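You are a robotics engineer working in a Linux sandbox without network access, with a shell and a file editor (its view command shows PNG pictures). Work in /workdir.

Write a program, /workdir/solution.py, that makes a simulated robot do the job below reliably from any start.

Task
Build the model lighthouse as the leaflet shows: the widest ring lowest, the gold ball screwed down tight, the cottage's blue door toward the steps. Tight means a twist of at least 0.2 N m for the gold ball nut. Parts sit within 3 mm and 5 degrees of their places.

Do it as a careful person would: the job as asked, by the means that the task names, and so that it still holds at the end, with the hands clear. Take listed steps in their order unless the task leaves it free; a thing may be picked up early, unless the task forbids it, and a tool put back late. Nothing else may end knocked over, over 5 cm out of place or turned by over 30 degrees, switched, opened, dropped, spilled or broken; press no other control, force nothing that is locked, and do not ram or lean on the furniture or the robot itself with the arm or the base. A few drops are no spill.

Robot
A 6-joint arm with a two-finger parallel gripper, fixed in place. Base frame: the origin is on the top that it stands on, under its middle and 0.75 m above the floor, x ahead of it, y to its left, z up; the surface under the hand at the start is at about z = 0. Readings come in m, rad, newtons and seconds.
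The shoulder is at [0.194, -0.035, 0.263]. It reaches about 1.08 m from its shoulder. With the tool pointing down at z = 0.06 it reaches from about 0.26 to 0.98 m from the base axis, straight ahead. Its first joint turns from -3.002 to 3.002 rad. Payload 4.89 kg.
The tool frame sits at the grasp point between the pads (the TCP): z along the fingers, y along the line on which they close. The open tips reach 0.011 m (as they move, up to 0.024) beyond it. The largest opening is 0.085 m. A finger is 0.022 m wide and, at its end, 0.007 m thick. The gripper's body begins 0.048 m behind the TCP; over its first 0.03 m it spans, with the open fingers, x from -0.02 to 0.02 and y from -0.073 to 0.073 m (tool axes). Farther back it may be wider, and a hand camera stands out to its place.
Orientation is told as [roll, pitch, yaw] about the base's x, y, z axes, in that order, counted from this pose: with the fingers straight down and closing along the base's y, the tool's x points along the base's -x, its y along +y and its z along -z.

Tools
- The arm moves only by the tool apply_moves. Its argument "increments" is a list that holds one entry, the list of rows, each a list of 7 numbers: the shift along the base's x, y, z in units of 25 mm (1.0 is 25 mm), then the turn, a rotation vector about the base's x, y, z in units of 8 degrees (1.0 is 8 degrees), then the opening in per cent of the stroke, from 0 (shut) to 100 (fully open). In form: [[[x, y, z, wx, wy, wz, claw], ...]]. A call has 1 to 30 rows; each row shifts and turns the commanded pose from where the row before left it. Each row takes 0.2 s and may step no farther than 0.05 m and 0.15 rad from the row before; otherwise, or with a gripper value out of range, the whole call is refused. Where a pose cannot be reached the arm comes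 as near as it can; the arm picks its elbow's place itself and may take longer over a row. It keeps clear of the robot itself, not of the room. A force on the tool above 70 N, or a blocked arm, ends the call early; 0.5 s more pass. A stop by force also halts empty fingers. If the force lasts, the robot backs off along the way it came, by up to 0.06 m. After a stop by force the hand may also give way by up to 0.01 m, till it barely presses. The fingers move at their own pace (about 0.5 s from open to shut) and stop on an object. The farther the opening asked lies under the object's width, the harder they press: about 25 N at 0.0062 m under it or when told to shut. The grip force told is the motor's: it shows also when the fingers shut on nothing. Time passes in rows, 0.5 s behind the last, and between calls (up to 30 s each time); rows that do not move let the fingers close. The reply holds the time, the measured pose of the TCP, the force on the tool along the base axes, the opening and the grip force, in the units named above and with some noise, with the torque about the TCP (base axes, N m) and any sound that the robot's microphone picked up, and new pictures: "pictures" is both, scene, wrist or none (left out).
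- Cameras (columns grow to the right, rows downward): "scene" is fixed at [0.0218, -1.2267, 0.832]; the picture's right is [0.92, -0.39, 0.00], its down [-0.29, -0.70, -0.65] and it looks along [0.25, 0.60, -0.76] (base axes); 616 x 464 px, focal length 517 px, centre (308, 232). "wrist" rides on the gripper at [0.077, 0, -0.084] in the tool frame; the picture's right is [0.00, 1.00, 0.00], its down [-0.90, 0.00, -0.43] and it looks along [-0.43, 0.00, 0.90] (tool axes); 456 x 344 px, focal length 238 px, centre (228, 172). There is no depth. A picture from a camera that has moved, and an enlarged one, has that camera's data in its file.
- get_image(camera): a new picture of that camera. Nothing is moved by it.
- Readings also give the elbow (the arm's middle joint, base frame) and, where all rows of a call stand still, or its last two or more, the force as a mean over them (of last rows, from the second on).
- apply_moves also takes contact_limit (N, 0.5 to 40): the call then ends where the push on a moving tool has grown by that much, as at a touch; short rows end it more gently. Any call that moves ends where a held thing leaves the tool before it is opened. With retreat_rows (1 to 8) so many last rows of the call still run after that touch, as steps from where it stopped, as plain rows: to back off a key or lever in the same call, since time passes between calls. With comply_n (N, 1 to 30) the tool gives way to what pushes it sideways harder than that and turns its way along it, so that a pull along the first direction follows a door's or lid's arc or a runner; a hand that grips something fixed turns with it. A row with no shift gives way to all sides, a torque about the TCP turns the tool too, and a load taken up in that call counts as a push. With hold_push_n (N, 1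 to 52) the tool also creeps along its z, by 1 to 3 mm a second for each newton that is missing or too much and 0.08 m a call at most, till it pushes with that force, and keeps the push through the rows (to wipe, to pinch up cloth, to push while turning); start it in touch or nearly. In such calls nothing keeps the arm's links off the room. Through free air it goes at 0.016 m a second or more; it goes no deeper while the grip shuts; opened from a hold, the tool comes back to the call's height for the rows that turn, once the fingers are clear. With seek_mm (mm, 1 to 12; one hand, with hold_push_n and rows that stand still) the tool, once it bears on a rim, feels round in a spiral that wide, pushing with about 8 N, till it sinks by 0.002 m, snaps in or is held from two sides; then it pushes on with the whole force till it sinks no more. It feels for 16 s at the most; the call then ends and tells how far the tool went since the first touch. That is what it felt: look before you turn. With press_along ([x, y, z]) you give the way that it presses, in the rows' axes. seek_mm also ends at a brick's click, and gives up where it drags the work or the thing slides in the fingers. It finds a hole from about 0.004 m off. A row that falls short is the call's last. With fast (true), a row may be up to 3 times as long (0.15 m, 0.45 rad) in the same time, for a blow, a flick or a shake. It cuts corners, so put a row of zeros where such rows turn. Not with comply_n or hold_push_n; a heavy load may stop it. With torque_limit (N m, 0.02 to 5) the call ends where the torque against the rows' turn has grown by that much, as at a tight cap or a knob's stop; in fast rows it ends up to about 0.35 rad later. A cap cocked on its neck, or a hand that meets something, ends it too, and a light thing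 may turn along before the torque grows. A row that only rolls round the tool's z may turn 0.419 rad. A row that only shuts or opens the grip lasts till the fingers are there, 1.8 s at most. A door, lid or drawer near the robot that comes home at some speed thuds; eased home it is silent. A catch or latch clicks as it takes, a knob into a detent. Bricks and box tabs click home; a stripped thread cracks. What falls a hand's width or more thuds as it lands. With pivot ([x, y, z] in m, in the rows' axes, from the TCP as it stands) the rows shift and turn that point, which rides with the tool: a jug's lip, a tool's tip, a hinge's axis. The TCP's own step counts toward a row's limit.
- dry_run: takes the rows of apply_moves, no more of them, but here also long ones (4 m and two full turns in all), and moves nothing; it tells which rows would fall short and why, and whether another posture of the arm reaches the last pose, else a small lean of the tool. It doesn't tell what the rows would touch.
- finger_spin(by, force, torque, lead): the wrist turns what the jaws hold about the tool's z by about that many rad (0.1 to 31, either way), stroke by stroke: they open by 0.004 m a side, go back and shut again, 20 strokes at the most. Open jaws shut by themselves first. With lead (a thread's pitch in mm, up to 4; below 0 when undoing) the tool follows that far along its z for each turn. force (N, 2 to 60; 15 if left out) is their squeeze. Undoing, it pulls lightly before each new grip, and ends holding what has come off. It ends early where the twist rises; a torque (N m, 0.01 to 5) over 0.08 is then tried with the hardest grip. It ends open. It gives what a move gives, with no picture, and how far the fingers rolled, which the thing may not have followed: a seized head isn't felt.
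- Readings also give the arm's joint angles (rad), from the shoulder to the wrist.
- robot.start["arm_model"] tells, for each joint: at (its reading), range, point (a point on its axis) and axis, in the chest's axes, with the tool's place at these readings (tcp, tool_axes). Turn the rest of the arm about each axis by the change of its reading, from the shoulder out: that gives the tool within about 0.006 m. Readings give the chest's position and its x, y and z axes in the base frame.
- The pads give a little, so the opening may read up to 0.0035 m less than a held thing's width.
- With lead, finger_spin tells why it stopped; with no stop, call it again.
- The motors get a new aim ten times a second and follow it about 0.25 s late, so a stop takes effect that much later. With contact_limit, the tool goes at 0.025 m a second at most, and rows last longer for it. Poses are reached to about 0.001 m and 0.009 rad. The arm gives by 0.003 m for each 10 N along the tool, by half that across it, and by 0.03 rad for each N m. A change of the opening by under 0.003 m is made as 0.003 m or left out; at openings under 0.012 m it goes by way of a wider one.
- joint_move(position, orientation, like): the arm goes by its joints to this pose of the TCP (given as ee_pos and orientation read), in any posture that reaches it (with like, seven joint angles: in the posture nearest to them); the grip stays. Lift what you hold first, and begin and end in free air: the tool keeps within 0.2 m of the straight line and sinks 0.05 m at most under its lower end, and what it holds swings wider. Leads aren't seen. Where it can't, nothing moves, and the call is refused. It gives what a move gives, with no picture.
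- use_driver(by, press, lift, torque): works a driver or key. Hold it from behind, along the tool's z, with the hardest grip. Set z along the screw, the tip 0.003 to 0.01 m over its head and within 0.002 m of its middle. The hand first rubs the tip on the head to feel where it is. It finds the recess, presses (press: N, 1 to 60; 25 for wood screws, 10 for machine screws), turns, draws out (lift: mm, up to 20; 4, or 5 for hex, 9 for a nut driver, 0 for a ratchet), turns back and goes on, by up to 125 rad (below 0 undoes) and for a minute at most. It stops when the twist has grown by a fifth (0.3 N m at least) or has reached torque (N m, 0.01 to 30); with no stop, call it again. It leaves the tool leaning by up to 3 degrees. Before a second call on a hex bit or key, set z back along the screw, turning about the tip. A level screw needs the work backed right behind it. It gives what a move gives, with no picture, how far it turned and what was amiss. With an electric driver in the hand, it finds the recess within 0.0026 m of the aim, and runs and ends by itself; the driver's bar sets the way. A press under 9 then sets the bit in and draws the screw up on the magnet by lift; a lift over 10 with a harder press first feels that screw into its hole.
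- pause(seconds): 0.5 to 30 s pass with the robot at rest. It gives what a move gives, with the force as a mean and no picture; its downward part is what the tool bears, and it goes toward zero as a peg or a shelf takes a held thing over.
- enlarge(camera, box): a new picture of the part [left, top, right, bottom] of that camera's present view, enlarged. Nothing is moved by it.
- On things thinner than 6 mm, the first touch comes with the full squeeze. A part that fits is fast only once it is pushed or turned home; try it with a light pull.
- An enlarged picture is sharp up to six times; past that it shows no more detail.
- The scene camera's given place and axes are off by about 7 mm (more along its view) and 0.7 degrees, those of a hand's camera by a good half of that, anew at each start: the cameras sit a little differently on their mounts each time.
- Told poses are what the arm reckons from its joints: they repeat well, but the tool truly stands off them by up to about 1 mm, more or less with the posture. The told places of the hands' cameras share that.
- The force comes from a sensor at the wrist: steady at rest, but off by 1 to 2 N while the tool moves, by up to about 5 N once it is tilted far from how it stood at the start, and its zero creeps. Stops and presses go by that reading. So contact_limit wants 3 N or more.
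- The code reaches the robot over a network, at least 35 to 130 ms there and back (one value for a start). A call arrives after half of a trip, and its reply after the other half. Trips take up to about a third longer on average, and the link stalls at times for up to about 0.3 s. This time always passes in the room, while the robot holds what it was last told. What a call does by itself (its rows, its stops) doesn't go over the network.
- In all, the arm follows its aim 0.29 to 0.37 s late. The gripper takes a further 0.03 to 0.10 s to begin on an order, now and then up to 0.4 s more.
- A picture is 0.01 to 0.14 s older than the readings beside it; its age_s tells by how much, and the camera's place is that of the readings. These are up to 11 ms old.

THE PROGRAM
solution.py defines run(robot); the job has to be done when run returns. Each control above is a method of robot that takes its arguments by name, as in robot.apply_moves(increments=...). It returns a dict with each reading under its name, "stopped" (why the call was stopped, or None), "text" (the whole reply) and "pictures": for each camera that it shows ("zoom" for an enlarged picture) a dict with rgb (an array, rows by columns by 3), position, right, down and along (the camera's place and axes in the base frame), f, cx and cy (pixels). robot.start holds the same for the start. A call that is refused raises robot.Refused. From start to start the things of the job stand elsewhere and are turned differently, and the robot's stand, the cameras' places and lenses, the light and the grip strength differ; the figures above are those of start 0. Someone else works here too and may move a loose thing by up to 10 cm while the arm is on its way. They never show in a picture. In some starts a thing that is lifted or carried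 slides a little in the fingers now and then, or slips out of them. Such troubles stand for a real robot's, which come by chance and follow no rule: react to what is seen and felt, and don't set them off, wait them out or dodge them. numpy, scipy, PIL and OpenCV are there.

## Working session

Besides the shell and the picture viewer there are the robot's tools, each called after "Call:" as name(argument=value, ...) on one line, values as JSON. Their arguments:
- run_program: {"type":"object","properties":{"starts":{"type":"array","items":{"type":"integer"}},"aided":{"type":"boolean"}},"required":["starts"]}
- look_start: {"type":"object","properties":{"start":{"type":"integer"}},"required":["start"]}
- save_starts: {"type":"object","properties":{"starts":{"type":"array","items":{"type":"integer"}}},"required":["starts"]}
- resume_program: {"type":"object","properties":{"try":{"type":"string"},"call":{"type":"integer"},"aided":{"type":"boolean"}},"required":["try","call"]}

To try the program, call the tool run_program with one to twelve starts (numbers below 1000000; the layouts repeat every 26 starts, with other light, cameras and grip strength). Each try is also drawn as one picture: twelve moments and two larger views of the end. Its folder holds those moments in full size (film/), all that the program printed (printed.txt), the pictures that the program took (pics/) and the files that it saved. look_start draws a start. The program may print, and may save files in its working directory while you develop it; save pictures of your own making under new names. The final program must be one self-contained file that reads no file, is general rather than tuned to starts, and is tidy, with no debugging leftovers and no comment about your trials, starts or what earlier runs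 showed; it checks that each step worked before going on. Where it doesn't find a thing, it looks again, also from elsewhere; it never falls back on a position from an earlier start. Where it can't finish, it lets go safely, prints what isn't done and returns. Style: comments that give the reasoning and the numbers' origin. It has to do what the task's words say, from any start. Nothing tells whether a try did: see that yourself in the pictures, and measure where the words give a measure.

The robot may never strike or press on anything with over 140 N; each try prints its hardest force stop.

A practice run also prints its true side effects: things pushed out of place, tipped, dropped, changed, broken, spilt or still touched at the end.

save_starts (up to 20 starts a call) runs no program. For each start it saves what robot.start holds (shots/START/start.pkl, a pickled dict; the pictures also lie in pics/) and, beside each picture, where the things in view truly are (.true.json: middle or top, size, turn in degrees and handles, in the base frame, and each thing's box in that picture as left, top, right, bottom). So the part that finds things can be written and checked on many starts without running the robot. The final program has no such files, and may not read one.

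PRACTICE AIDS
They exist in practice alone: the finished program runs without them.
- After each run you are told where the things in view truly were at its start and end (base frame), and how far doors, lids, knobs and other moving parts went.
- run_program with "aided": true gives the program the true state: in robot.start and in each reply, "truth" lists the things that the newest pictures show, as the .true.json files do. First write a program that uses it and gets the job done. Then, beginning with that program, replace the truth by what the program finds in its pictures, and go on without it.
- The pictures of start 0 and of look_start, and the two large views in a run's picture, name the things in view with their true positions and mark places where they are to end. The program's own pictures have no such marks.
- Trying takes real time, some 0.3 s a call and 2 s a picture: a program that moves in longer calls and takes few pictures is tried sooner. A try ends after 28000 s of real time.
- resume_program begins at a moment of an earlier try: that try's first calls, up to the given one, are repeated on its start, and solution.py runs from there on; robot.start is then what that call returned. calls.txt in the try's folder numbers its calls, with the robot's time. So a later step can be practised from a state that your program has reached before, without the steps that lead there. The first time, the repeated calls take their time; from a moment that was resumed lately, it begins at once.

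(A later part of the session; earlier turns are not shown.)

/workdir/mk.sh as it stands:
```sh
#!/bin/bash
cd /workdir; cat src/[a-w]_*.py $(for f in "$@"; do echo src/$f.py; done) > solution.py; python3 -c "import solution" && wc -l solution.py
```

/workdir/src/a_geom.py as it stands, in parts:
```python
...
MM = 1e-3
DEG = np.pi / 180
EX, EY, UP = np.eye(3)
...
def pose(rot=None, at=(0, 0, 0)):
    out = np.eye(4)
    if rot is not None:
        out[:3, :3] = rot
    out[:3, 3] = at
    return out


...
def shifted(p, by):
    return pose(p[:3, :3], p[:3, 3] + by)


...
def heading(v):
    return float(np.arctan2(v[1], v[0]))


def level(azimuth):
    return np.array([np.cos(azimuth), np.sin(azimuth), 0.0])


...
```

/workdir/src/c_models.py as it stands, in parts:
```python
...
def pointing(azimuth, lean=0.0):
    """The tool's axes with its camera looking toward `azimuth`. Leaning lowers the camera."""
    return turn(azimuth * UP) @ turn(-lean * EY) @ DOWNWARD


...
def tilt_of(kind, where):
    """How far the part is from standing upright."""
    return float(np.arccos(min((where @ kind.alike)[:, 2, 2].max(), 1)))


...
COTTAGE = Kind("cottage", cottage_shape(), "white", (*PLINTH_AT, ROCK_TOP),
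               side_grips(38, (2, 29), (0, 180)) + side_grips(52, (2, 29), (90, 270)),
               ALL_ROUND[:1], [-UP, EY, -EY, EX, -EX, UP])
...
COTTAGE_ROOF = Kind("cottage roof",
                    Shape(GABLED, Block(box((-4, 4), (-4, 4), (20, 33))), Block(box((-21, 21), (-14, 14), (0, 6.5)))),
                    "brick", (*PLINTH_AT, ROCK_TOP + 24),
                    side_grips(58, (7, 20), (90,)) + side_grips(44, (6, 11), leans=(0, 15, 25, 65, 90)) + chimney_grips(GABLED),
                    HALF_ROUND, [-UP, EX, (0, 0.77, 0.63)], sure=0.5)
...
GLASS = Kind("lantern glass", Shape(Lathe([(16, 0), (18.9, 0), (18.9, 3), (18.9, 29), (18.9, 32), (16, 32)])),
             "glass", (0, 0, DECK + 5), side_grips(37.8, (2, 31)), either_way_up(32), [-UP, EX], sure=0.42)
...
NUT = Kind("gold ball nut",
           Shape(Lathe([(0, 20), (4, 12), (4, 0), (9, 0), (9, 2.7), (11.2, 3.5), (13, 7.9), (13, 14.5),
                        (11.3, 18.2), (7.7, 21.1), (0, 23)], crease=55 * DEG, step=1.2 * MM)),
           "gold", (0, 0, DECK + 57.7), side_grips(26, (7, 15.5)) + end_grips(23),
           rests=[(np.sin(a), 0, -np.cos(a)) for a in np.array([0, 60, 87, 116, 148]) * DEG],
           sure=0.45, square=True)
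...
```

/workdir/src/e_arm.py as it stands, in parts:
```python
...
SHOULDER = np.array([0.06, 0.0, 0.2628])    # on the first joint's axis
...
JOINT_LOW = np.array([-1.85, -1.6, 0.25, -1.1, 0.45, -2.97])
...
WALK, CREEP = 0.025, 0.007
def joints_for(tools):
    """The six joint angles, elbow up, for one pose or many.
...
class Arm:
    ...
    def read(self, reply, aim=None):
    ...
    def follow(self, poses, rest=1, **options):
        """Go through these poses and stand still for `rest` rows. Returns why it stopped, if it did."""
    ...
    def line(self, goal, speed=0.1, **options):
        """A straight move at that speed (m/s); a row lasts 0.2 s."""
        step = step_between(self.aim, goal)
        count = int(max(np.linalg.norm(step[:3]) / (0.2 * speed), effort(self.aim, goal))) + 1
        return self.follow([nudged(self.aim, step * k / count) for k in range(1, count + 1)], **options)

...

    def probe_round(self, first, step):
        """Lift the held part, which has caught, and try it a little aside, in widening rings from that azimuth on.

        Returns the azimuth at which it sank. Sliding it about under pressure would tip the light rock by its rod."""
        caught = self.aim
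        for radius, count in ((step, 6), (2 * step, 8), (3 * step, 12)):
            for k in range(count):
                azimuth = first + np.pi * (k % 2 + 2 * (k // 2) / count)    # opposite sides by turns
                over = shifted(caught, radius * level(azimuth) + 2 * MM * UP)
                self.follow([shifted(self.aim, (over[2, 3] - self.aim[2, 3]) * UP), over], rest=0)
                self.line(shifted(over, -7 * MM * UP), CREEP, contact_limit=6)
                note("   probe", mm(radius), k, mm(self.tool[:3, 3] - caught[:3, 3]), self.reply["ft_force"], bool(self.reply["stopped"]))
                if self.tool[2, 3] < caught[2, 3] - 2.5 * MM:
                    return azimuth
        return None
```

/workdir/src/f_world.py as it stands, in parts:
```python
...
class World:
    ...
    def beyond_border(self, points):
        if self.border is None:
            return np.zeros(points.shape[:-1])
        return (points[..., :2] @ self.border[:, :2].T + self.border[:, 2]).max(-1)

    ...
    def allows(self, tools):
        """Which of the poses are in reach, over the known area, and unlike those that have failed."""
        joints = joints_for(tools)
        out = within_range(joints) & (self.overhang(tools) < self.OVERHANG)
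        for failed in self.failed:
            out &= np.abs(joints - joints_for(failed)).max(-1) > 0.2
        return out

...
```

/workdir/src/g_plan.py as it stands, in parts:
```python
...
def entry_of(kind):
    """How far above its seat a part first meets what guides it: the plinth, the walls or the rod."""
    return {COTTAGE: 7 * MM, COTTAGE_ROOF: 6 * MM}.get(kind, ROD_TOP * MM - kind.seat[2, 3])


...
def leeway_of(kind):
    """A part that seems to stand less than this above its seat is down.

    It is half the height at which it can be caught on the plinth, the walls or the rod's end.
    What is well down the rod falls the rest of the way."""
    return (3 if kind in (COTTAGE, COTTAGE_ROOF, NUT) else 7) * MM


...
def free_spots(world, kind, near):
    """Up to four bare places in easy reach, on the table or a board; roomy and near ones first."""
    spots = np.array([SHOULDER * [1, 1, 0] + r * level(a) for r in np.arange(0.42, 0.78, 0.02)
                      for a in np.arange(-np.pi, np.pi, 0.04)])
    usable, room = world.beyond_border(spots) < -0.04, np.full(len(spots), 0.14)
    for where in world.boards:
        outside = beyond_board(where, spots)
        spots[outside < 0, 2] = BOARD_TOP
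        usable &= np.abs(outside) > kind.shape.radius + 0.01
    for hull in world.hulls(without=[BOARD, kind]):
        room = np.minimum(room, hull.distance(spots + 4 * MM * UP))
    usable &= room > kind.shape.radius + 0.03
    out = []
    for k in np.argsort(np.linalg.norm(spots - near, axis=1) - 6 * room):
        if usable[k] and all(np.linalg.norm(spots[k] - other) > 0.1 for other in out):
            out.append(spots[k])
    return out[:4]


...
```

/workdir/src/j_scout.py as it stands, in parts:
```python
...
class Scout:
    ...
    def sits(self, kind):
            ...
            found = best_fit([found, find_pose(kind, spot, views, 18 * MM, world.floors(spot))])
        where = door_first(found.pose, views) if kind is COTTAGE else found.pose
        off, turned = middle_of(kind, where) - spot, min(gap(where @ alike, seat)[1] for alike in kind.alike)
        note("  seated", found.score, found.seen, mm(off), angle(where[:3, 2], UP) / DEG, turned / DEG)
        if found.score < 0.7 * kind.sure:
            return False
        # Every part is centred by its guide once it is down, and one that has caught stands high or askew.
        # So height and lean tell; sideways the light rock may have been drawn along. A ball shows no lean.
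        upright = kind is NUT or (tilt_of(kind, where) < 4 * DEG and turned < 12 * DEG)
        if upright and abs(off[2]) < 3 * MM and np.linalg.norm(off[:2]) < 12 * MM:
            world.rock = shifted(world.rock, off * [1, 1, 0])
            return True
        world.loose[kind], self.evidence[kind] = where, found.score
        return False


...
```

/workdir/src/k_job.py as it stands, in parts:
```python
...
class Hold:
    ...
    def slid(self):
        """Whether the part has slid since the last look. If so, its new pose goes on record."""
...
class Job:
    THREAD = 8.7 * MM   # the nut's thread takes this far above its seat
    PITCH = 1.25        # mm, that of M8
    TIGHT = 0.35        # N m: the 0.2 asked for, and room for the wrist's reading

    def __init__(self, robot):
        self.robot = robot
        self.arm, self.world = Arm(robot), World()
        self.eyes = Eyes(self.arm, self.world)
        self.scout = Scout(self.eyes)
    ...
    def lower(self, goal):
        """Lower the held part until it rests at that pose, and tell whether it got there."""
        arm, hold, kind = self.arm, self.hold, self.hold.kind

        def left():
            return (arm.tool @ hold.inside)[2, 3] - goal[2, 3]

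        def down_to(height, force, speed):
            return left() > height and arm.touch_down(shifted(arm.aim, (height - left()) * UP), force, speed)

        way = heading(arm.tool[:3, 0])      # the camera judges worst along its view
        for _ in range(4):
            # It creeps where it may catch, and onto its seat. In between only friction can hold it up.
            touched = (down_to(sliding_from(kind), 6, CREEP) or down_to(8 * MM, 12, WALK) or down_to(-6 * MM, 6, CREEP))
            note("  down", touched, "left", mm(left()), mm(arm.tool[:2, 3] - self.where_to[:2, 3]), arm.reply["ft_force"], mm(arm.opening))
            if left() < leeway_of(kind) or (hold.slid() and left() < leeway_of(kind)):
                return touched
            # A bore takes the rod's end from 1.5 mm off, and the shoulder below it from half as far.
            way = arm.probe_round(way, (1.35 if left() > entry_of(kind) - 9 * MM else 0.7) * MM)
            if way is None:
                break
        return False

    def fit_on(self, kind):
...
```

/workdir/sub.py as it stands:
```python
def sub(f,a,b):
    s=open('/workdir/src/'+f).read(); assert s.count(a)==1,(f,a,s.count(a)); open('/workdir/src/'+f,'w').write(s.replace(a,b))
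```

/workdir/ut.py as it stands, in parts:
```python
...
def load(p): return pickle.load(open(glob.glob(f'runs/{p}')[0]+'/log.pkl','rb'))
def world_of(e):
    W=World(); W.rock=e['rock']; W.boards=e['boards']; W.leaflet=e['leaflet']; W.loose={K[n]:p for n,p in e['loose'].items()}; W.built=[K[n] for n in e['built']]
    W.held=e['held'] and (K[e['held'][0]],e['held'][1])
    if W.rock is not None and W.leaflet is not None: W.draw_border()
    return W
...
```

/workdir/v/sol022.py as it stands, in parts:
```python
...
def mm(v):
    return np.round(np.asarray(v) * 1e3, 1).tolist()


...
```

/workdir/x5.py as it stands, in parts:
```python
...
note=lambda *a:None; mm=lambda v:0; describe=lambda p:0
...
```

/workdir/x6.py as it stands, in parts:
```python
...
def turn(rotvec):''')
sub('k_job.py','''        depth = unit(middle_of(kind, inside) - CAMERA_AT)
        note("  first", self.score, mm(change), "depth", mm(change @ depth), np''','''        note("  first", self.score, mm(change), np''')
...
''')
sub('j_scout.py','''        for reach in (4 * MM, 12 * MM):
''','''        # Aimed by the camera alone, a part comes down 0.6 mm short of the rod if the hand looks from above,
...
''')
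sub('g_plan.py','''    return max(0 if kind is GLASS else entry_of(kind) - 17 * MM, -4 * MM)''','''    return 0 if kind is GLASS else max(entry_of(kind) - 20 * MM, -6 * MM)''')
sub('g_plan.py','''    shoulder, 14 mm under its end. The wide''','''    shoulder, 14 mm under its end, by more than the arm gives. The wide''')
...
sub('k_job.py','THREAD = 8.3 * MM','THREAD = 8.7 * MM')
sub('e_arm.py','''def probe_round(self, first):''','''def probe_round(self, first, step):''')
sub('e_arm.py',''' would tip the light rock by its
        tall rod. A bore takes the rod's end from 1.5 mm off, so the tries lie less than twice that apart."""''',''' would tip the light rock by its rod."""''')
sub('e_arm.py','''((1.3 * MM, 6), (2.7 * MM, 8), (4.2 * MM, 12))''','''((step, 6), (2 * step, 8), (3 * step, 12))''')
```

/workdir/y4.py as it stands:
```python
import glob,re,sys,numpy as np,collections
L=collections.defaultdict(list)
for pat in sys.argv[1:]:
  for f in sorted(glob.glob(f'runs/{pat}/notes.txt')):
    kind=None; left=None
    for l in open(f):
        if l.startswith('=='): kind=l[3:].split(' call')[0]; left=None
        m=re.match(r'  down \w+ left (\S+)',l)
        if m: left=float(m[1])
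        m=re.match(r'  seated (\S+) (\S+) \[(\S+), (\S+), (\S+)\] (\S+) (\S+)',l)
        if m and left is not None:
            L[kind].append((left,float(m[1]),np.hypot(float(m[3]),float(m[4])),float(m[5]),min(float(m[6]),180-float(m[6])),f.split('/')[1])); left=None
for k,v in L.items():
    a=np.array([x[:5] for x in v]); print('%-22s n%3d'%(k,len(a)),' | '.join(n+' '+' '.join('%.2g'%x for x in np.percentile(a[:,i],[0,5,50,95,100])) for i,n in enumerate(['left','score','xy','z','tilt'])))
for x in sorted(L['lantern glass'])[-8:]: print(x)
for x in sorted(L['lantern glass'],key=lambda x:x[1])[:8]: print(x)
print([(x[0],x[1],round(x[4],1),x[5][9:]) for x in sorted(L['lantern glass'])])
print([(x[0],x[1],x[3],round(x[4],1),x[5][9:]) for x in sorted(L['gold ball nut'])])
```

```bash
cd /workdir && for r in 029_start193 022_start155; do awk '/== gold/,0' runs/$r/notes.txt | grep -v "spot\|scan" | cut -c1-130 | grep -B14 -m1 "  spin"; echo; done; for r in runs/029_*; do awk '/== gold/,0' $r/notes.txt | grep -B9 -m1 "  spin" | grep "first\|hold\|down" | cut -c1-62 | sed 's/turned.*//' | tr '\n' '|' | sed 's/  */ /g'; echo; done
```

```text
inspect gold ball nut 0.83 [279.9, -357.1, 19.0] tilt 0.0 [-0.1, -0.1, -1.0]
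   vs truth [-0.1, 0.9, -1.0] tilt 0
plan gold ball nut 0.9 0.0 lean 0 tip [0.0, 0.0, 5.0] flaw 0.00 cost 0.01 open 12
  before 0.86 0.91 [-0.4, -0.6, 1.6] 0.1
  shut 25.6 26.0 30.8 [-1.3, -0.1, -0.1] [0.2, 0.0, 0.4]
  first 0.85 [0.9, -0.2, -1.5] [-0.  0.  0.]
  hold 0.51 0.84 [-0.1, 0.3, -0.8] across 0.6 turned 0.0 opening 25.6
  sight 0.81 0.74 [-0.1, -0.5, 1.0] 0.0 [0.3, -0.3, 0.5]
HOOK miss [1.7, -1.4]
  hold 0.62 0.79 [1.2, 0.5, -1.8] across 0.5 turned 0.0 opening 25.6
  hold 0.54 0.74 [1.8, 0.1, -2.4] across 0.1 turned 0.0 opening 25.6
  down True left 2.7 [0.2, -0.3] [-1.1, -0.4, 0.5] 25.6
   #833 the grip shut on nothing
   #833 ['heard: thud']
  spin [1.1, -0.3, 7.7] ['strokes: 2', 'stopped: the grip shut on nothing'] 1532.7

== gold ball nut call 420 t 827.6
inspect gold ball nut 0.82 [271.7, -853.5, 18.8] tilt 0.0 [0.3, 1.2, 0.0]
   vs truth [0.7, -0.6, -1.2] tilt 0
plan gold ball nut 0.9 0.0 lean 0 tip [0.0, 0.0, 5.0] flaw 0.00 cost 0.02 open 12
  before 0.9 0.91 [-0.0, -0.3, -0.6] 0.01
  shut 25.2 26.0 24.2 [0.3, -0.7, 1.3] [0.5, 0.3, 0.3]
  first 0.86 [3.1, -0.0, -3.9] depth -4.9 [ 0.  0. -0.]
  hold 0.79 0.79 [-0.1, 0.1, 0.0] across 0.1 turned 0.0 opening 25.2
  sight 0.87 0.7 [-0.8, -0.3, 0.5] 0.0 [0.4, 0.0, 0.8]
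  hold 0.79 0.79 [-0.0, -0.0, -0.0] across 0.0 turned 0.0 opening 25.2
  hold 0.81 0.81 [-0.1, -0.0, -0.1] across 0.2 turned 0.0 opening 25.2
  down True left 1.1 [-0.0, -0.2] [-0.3, -0.9, 1.5] 25.2
  spin [0.2, -1.8, 5.0] ['fingers rolled: 18.326', 'strokes: 7'] 940.3

 first 0.81 [1.0, -0.2, -0.9] [ 0. 0. -0.]| hold 0.82 0.82 [-0.1, 0.0, -0.1] across 0.2 | hold 0.66 0.71 [-0.1, -0.2, 0.6] across 0.3 | hold 0.57 0.77 [0.9, -0.4, -1.4] across 0.5 | down True left -1.5 [-0.0, 0.1] [0.3, -0.1, 0.7] 25.6|
 first 0.74 [0.6, 0.5, -0.8] [ 0. -0. -0.]| hold 0.78 0.78 [0.1, 0.2, 0.1] across 0.2 | hold 0.59 0.76 [0.4, 0.3, -1.1] across 0.4 | hold 0.57 0.73 [1.4, 0.5, -1.6] across 0.5 | down True left -0.1 [-0.1, 0.3] [-0.3, -0.1, 1.2] 25.6|

 first 0.87 [2.1, 0.2, -2.4] [0. 0. 0.]| hold 0.77 0.77 [-0.3, 0.0, -0.2] across 0.3 | hold 0.73 0.76 [0.0, 0.0, -0.3] across 0.2 | hold 0.73 0.73 [-0.1, -0.1, -0.1] across 0.1 | down True left 1.3 [0.0, 0.0] [0.0, 0.0, 1.1] 25.9|

 first 0.81 [0.6, -0.8, -0.5] [-0. 0. 0.]| hold 0.68 0.75 [0.8, 0.2, -1.0] across 0.2 | hold 0.75 0.75 [0.1, -0.1, 0.1] across 0.2 | hold 0.67 0.81 [1.2, 0.4, -1.9] across 0.5 | down True left -0.4 [-1.0, -0.3] [-0.3, -1.2, 2.1] 25.6|
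 first 0.85 [0.9, -0.2, -1.5] [-0. 0. 0.]| hold 0.51 0.84 [-0.1, 0.3, -0.8] across 0.6 | hold 0.62 0.79 [1.2, 0.5, -1.8] across 0.5 | hold 0.54 0.74 [1.8, 0.1, -2.4] across 0.1 | down True left 2.7 [0.2, -0.3] [-1.1, -0.4, 0.5] 25.6|
 first 0.79 [1.6, 0.6, -1.9] [0. 0. 0.]| hold 0.31 0.83 [-1.4, 0.2, 0.7] across 0.7 | hold 0.61 0.86 [1.5, -0.1, -1.4] across 0.3 | hold 0.6 0.83 [1.3, 0.1, -1.1] across 0.4 | down True left -2.2 [0.8, -0.5] [0.7, -0.5, 0.8] 25.5|
 first 0.86 [1.8, -0.1, -1.8] [-0. 0. -0.]| hold 0.74 0.74 [-0.1, 0.1, -0.1] across 0.2 | hold 0.74 0.74 [-0.1, 0.2, -0.1] across 0.2 | hold 0.65 0.74 [-0.8, 0.4, 1.0] across 0.4 | down True left -0.5 [-0.1, 0.1] [0.0, -0.1, 1.3] 26.0|
 first 0.75 [0.6, -0.2, -1.2] [0. 0. 0.]| hold 0.72 0.72 [0.1, -0.0, -0.0] across 0.1 | hold 0.6 0.72 [1.3, 0.2, -1.3] across 0.3 | hold 0.65 0.65 [0.2, 0.0, 0.1] across 0.2 | down True left -0.7 [0.1, -0.5] [0.1, -0.2, 1.4] 25.9|
 first 0.88 [1.9, -0.0, -2.1] [ 0. 0. -0.]| hold 0.74 0.89 [-1.1, 0.1, 1.0] across 0.3 | hold 0.75 0.75 [-0.1, 0.0, -0.1] across 0.1 | hold 0.82 0.82 [-0.1, 0.1, -0.1] across 0.2 | down True left -0.7 [0.3, -0.1] [-0.3, -0.1, 0.5] 25.5|
 first 0.87 [2.4, -0.2, -3.0] [0. 0. 0.]| hold 0.79 0.79 [-0.0, -0.0, 0.0] across 0.0 | hold 0.18 0.82 [-0.7, 0.1, 2.7] across 1.1 | hold 0.8 0.8 [0.0, 0.0, 0.0] across 0.0 | down True left -1.4 [0.3, -0.9] [-0.1, -0.4, 0.9] 25.3|
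```

```bash
cd /workdir && cat > y5.py <<'EOF'
import pickle,sys,glob,numpy as np
for f in sorted(glob.glob('runs/029_*/log.pkl')):
    d=pickle.load(open(f,'rb')); C=d['calls']; ep=None; out=[]
    base=None
    for i,(n,name,kw,r) in enumerate(C):
        if name!='apply_moves': continue
        rows=np.array(kw['increments'][0]); s=rows[:,:3].sum(0)*25
        lifted=len(rows)==2 and 'contact_limit' not in kw and 0.5<s[2]<5
        if lifted:
            if ep is None: ep=[base['ee_pos'][2]*1e3,np.array(base['ft_force'])]; out.append(ep)
            ep.append(round(float(np.linalg.norm((np.array(r['ft_force'])-ep[1])[:2])),1))
        elif not('contact_limit' in kw and -8<s[2]<-6.5): ep=None
        base=r
    for ep in out: print(f[10:18],'z %.0f'%ep[0],ep[2:16])
EOF
python3 y5.py | head -70; python3 y4.py '02[1-9]_*' >/dev/null; grep -h -A12 "== round roof" runs/02[12]_*/notes.txt runs/029*/notes.txt | grep seated | awk '{print $7}' | sort -n | tail -8 | tr '\n' ' '
```

```text
tart138/ z 237 [1.7, 1.3, 1.7, 2.5]
tart146/ z 238 [0.5, 0.4]
tart146/ z 246 [0.1]
tart146/ z 234 [0.4]
tart157/ z 251 [0.5, 0.1, 0.1, 0.5]
tart157/ z 236 [0.6, 0.4, 1.0, 0.6, 3.1, 1.6, 3.0, 3.7, 0.1, 1.1, 0.7]
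tart157/ z 246 [0.5]
tart184/ z 68 [0.3, 0.7, 0.6, 0.7, 0.5, 0.2, 0.1, 0.7, 0.4]
tart184/ z 82 [0.6, 0.3, 0.4, 0.7, 0.3, 0.4]
tart184/ z 237 [0.1]
tart184/ z 250 [0.4]
tart184/ z 234 [1.7, 2.6]
tart184/ z 259 [0.4, 0.8, 0.5, 0.4, 0.1, 0.4, 0.4]
tart184/ z 245 [0.7, 0.8, 2.1, 0.7, 1.5, 0.7, 1.4, 2.4, 2.6, 1.6, 1.8, 0.8]
tart184/ z 248 [0.6, 0.7]
tart184/ z 234 [0.8, 0.5, 2.9, 2.5, 2.5, 1.4]
tart186/ z 56 [0.3, 0.2, 0.4, 0.4, 0.5, 0.6]
tart186/ z 81 [0.6, 0.5, 0.9, 1.1, 1.2, 0.7]
tart186/ z 238 [0.2, 0.1, 0.4, 0.4, 0.5]
tart186/ z 237 [0.4]
tart186/ z 251 [0.3]
tart186/ z 237 [0.3, 2.3, 0.8, 1.1, 0.5, 0.2, 1.8, 3.8, 0.7]
tart186/ z 260 [0.3]
tart186/ z 246 [0.1, 1.2, 2.4]
tart186/ z 248 [0.2, 0.9, 0.1, 0.6, 0.3, 0.5, 0.5, 0.7, 0.5, 0.6, 0.6, 0.6]
tart186/ z 246 [0.4, 0.8]
tart186/ z 233 [0.3, 0.2, 0.2, 1.0, 2.7, 2.5, 0.4, 3.8, 3.2, 3.6, 3.1, 2.6, 0.8, 0.4]
tart186/ z 248 [0.2, 0.6, 0.6, 0.2]
tart186/ z 242 [0.2, 1.1]
tart186/ z 228 [2.9, 3.1, 0.4, 3.4, 0.4]
tart186/ z 246 [0.2, 0.6, 0.4]
tart186/ z 246 [0.4, 0.9, 0.7, 0.6, 0.5, 1.0, 0.9]
tart186/ z 233 [0.1, 0.9, 1.0]
tart186/ z 246 [0.5, 0.7, 0.7, 0.8, 0.7, 1.0, 0.1, 0.5, 0.7]
tart186/ z 231 [3.6, 0.4, 0.4, 0.4, 0.9, 1.9, 4.7, 5.2, 6.1, 5.0, 5.4, 4.8, 5.9, 5.5]
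tart190/ z 69 [0.9, 1.0, 1.1, 0.5, 1.3, 1.3, 1.1, 1.1, 1.3]
tart190/ z 81 [0.1, 0.8]
tart190/ z 250 [1.0, 0.4, 0.4, 1.1, 1.3, 1.2, 1.4, 1.0, 1.0, 1.3, 1.1]
tart190/ z 260 [0.5, 0.6, 1.0, 1.4, 0.1, 0.1, 0.7]
tart190/ z 245 [2.3, 2.6, 3.5, 3.0, 1.9]
tart190/ z 247 [0.5]
tart193/ z 58 [0.1]
tart193/ z 81 [0.0]
tart193/ z 236 [1.1, 1.7, 0.6, 0.3]
tart193/ z 237 [0.5]
tart193/ z 250 [0.2]
tart193/ z 236 [2.7, 2.7, 4.1, 2.8, 2.7, 3.2, 0.5, 3.7, 4.2, 3.3, 5.9, 1.5, 5.7, 0.8]
tart193/ z 250 [0.4, 0.4]
tart193/ z 236 [2.1, 1.8, 4.0, 0.9, 1.6, 0.9, 4.7, 0.9, 2.0, 0.8]
tart193/ z 260 [0.2, 0.4, 0.6]
tart193/ z 246 [0.5, 2.0, 0.6, 2.9, 2.8, 4.0, 5.0, 3.7, 0.3]
tart193/ z 204 [0.3, 0.1, 0.4, 0.5, 0.4, 0.3, 0.3, 0.5, 0.6, 0.5, 0.2, 0.3, 0.7, 0.2]
tart193/ z 241 [0.4]
tart193/ z 234 [4.7, 0.6, 2.1, 0.2, 0.1]
tart197/ z 235 [0.4]
tart197/ z 237 [0.5]
tart197/ z 242 [2.6, 2.7, 2.9, 1.5, 3.3, 1.9, 4.3, 2.2, 2.9, 2.2, 2.6, 0.7]
tart197/ z 246 [0.4, 2.6, 2.8, 2.3, 2.4, 1.1, 1.4, 3.1, 2.7, 3.0, 3.6, 3.3, 4.0, 0.8]
tart197/ z 234 [0.5]
tart201/ z 235 [0.3, 1.8, 2.6, 3.0, 0.3, 1.4, 4.7, 3.2, 2.8, 3.1, 0.3]
tart201/ z 237 [2.3, 0.3, 3.0, 0.7, 0.4, 0.3, 3.0]
tart201/ z 245 [0.4]
tart203/ z 237 [4.2, 3.6, 2.8, 2.8, 2.0, 3.1, 4.9, 4.0, 4.3, 3.5, 2.1, 3.8, 1.0, 3.7]
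tart203/ z 250 [0.1]
tart203/ z 236 [2.0, 0.4, 0.2]
tart203/ z 237 [0.4]
tart203/ z 240 [1.8, 0.1, 2.4, 0.4]
tart203/ z 242 [0.3]
tart205/ z 237 [3.2, 2.1, 2.1, 1.2, 0.6, 3.0, 5.2, 3.3, 1.8, 0.5, 0.6, 1.3, 0.2, 4.0]
tart205/ z 245 [0.4]
0.96 0.97 0.99 0.99 1.06 1.12 1.21 1.22 
```

```bash
cd /workdir && cp -r src src_bak6 && cat > ed1.py <<'EOF'
from sub import sub
s=open('src/e_arm.py').read()
i=s.index('    def probe_round(')
s=s[:i]+'''    def probe_round(self, first):
        """Lift the held part, which has caught on top of its guide, and try it a little aside, in widening rings
        from that azimuth on. Tells whether it got into the guide: it has sunk, or is held from the side.

        Sliding it so far under pressure would tip the light rock by its rod."""
        caught, load = self.aim, np.array(self.reply["ft_force"])
        # A bore takes the rod's chamfered end from 1.5 mm off, so the tries lie no farther apart.
        for radius, count in ((1.35 * MM, 6), (2.7 * MM, 8), (4 * MM, 12)):
            for k in range(count):
                azimuth = first + np.pi * (k % 2 + 2 * (k // 2) / count)    # opposite sides by turns
                over = shifted(caught, radius * level(azimuth) + 2 * MM * UP)
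                self.follow([shifted(self.aim, (over[2, 3] - self.aim[2, 3]) * UP), over], rest=0)
                if np.linalg.norm((self.reply["ft_force"] - load)[:2]) > 2.2:   # in free air it stays under 1.5 N
                    note("   held aside", mm(radius), k, self.reply["ft_force"])
                    self.line(shifted(caught, 2 * MM * UP))
                    return True
                self.line(shifted(over, -7 * MM * UP), CREEP, contact_limit=6)
                note("   probe", mm(radius), k, mm(self.tool[:3, 3] - caught[:3, 3]), self.reply["ft_force"], bool(self.reply["stopped"]))
                if self.tool[2, 3] < caught[2, 3] - 2.5 * MM:
                    return True
        return False

    def feel_down(self):
        """Press down lightly and feel round in a small spiral until the held part sinks."""
        self.follow([self.aim] * 5, hold_push_n=6, seek_mm=3, press_along=[0, 0, -1])
        note("   seek", str(self.reply["stopped"])[18:120], self.reply["ft_force"])
        self.aim = self.tool
'''
open('src/e_arm.py','w').write(s)
sub('k_job.py','''        way = heading(arm.tool[:3, 0])      # the camera judges worst along its view
        for _ in range(4):
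''','''        guided = False
        for _ in range(4):
''')
sub('k_job.py','''            if left() < leeway_of(kind) or (hold.slid() and left() < leeway_of(kind)):
                return touched
            # A bore takes the rod's end from 1.5 mm off, and the shoulder below it from half as far.
            way = arm.probe_round(way, (1.35 if left() > entry_of(kind) - 9 * MM else 0.7) * MM)
            if way is None:
                break
        return False
''','''            guided |= kind is not GLASS and left() < entry_of(kind) - 9 * MM
            leeway = 7 * MM if guided else leeway_of(kind)      # what is in its guide falls the rest of the way
            if left() < leeway or (hold.slid() and left() < leeway):
                return touched
            if guided:
                arm.feel_down()
            elif not arm.probe_round(heading(arm.tool[:3, 0])):     # the camera judges worst along its view
                break
            guided = True
        return False
''')
sub('g_plan.py','''    It is half the height at which it can be caught on the plinth, the walls or the rod's end.
    What is well down the rod falls the rest of the way."""
    return (3 if kind in (COTTAGE, COTTAGE_ROOF, NUT) else 7) * MM
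''','''    Seated parts seem to stand 1 mm high, the glass 1.5 mm. Caught, the nut stands 4 mm higher on the rod's
    end, the glass as much on the gallery's boss, and the others 6 mm or more."""
    return {NUT: 2.4, GLASS: 3.6}.get(kind, 3.5) * MM
''')
sub('k_job.py','THREAD = 8.7 * MM   #','THREAD = 8 * MM     #')
sub('j_scout.py','tilt_of(kind, where) < 4 * DEG and','tilt_of(kind, where) < 2.8 * DEG and')
sub('g_plan.py','''    usable, room = world.beyond_border(spots) < -0.04, np.full(len(spots), 0.14)
''','''    # The hand has to get there straight from above, and where the part lies now it is evidently not handy.
    tools = np.array([pose(pointing(heading(spot - SHOULDER)), spot + 0.02 * UP) for spot in spots])
    usable = world.allows(tools) & (joints_for(tools)[:, 0] > JOINT_LOW[0] + 0.1) & (world.beyond_border(spots) < -0.04)
    usable &= np.linalg.norm(spots - near, axis=1) > 0.05
    room = np.full(len(spots), 0.14)
''')
EOF
python3 ed1.py && ./mk.sh x_note y_dev y_hook && cat x5.py && cat > y6.py <<'EOF'
exec(open('bl.py').read())
L=load('029_start157')
e=[e for e in L['log'] if e['kind']=='gold ball nut' and 'take' in e['stack'] and 'gold ball nut' in e['loose']]
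for x in (e[0],e[1],e[2],e[-1]):
    W=world_of(x); p=W.loose[NUT][:3,3]
    print(x['n'],mm(p),[mm(s) for s in free_spots(W,NUT,p)])
sp=np.array([0.3,-0.5,0]); print(joints_for(pose(pointing(heading(sp-SHOULDER)),sp)))
EOF
OMP_NUM_THREADS=1 timeout 300 python3 y6.py
```

```text
2450 solution.py
exec(open('bl.py').read())
import sys
note=lambda *a:None; mm=lambda v:0; describe=lambda p:0
def job_for(W):
    J=Job.__new__(Job); J.world=W; return J
name=sys.argv[1]
L=load(name); e=[e for e in L['log'] if e['kind']][0]
rng=np.random.default_rng(int(name.split('start')[1]))
kinds=[k for k in PARTS if k not in RINGS[1:4]] if len(sys.argv)<3 else [K[n] for n in sys.argv[2:]]
for kind in kinds:
    for rest in kind.rests[1:]:
        W=world_of(e); i=PARTS.index(kind); W.built=PARTS[:i]; W.loose={k:v for k,v in W.loose.items() if k in PARTS[i+1:]}; W.held=None
        while True:
            spot=np.r_[W.rock[:2,3]+rng.uniform(-.3,.3,2),0]
            if W.beyond_border(spot)<-0.02 and min(h.distance(spot+0.004*UP) for h in W.hulls())>0.05: break
        where=kind.resting(turn(rng.uniform(0,6.28)*UP)@swing(rest,-UP),spot)
        J=job_for(W); chain=[]; t=time.time()
        for step in range(5):
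            W.loose[kind]=squared_up(kind,where); chain.append('T%d'%round(tilt_of(kind,where)/DEG))
            try: grip,stance,skew,goals=J.choose_move(kind)
            except Mishap as m: chain.append('NOGRIP'); break
            chain.append('L%d/%d'%(round(angle(grip.tool[:3,2],-UP)/DEG),round(angle(stance.tool[:3,2],-UP)/DEG)))
            if goals is None: chain.append('ok'); break
            h=A(); h.inside=inverse(stance.tool)@W.loose.pop(kind); h.width=grip.width; J.hold=h
            s=J.stance_for(goals,LIFT)
            if s.tool is None: chain.append('NOPUT'); break
            where=s.tool@h.inside; chain.append('put%d/%d'%(round(tilt_of(kind,where)/DEG),round(angle(s.tool[:3,2],-UP)/DEG)))
            if 1*DEG<tilt_of(kind,where)<55*DEG:
                up=where[:3,2]*np.sign(where[2,2]); where=kind.resting(swing(up,UP)@where[:3,:3],middle_of(kind,where),apply(where,kind.shape.outer)[:,2].min())
        print(kind,np.round(spot[:2],2),' '.join(chain),round(time.time()-t),flush=True)Traceback (most recent call last):
  File "/workdir/y6.py", line 6, in <module>
    print(x['n'],mm(p),[mm(s) for s in free_spots(W,NUT,p)])
                 ^^
NameError: name 'mm' is not defined. Did you mean: 'MM'?
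```

```bash
cd /workdir && sed -i '1a mm=lambda v:np.round(np.asarray(v)*1e3).astype(int).tolist()' y6.py && OMP_NUM_THREADS=1 timeout 300 python3 y6.py
```

```text
627 [-9, -892, 13] [[224, -451, 0], [290, -375, 8], [313, -499, 0], [262, -733, 0]]
650 [56, -459, 1] [[182, -443, 0], [265, -367, 8], [295, -464, 0], [286, -620, 0]]
672 [55, -460, 1] [[182, -443, 0], [265, -367, 8], [295, -464, 0], [286, -620, 0]]
804 [56, -460, 1] [[182, -443, 0], [265, -367, 8], [295, -464, 0], [286, -620, 0]]
[-1.367  0.677  2.011  2.687  1.571 -0.244]
```

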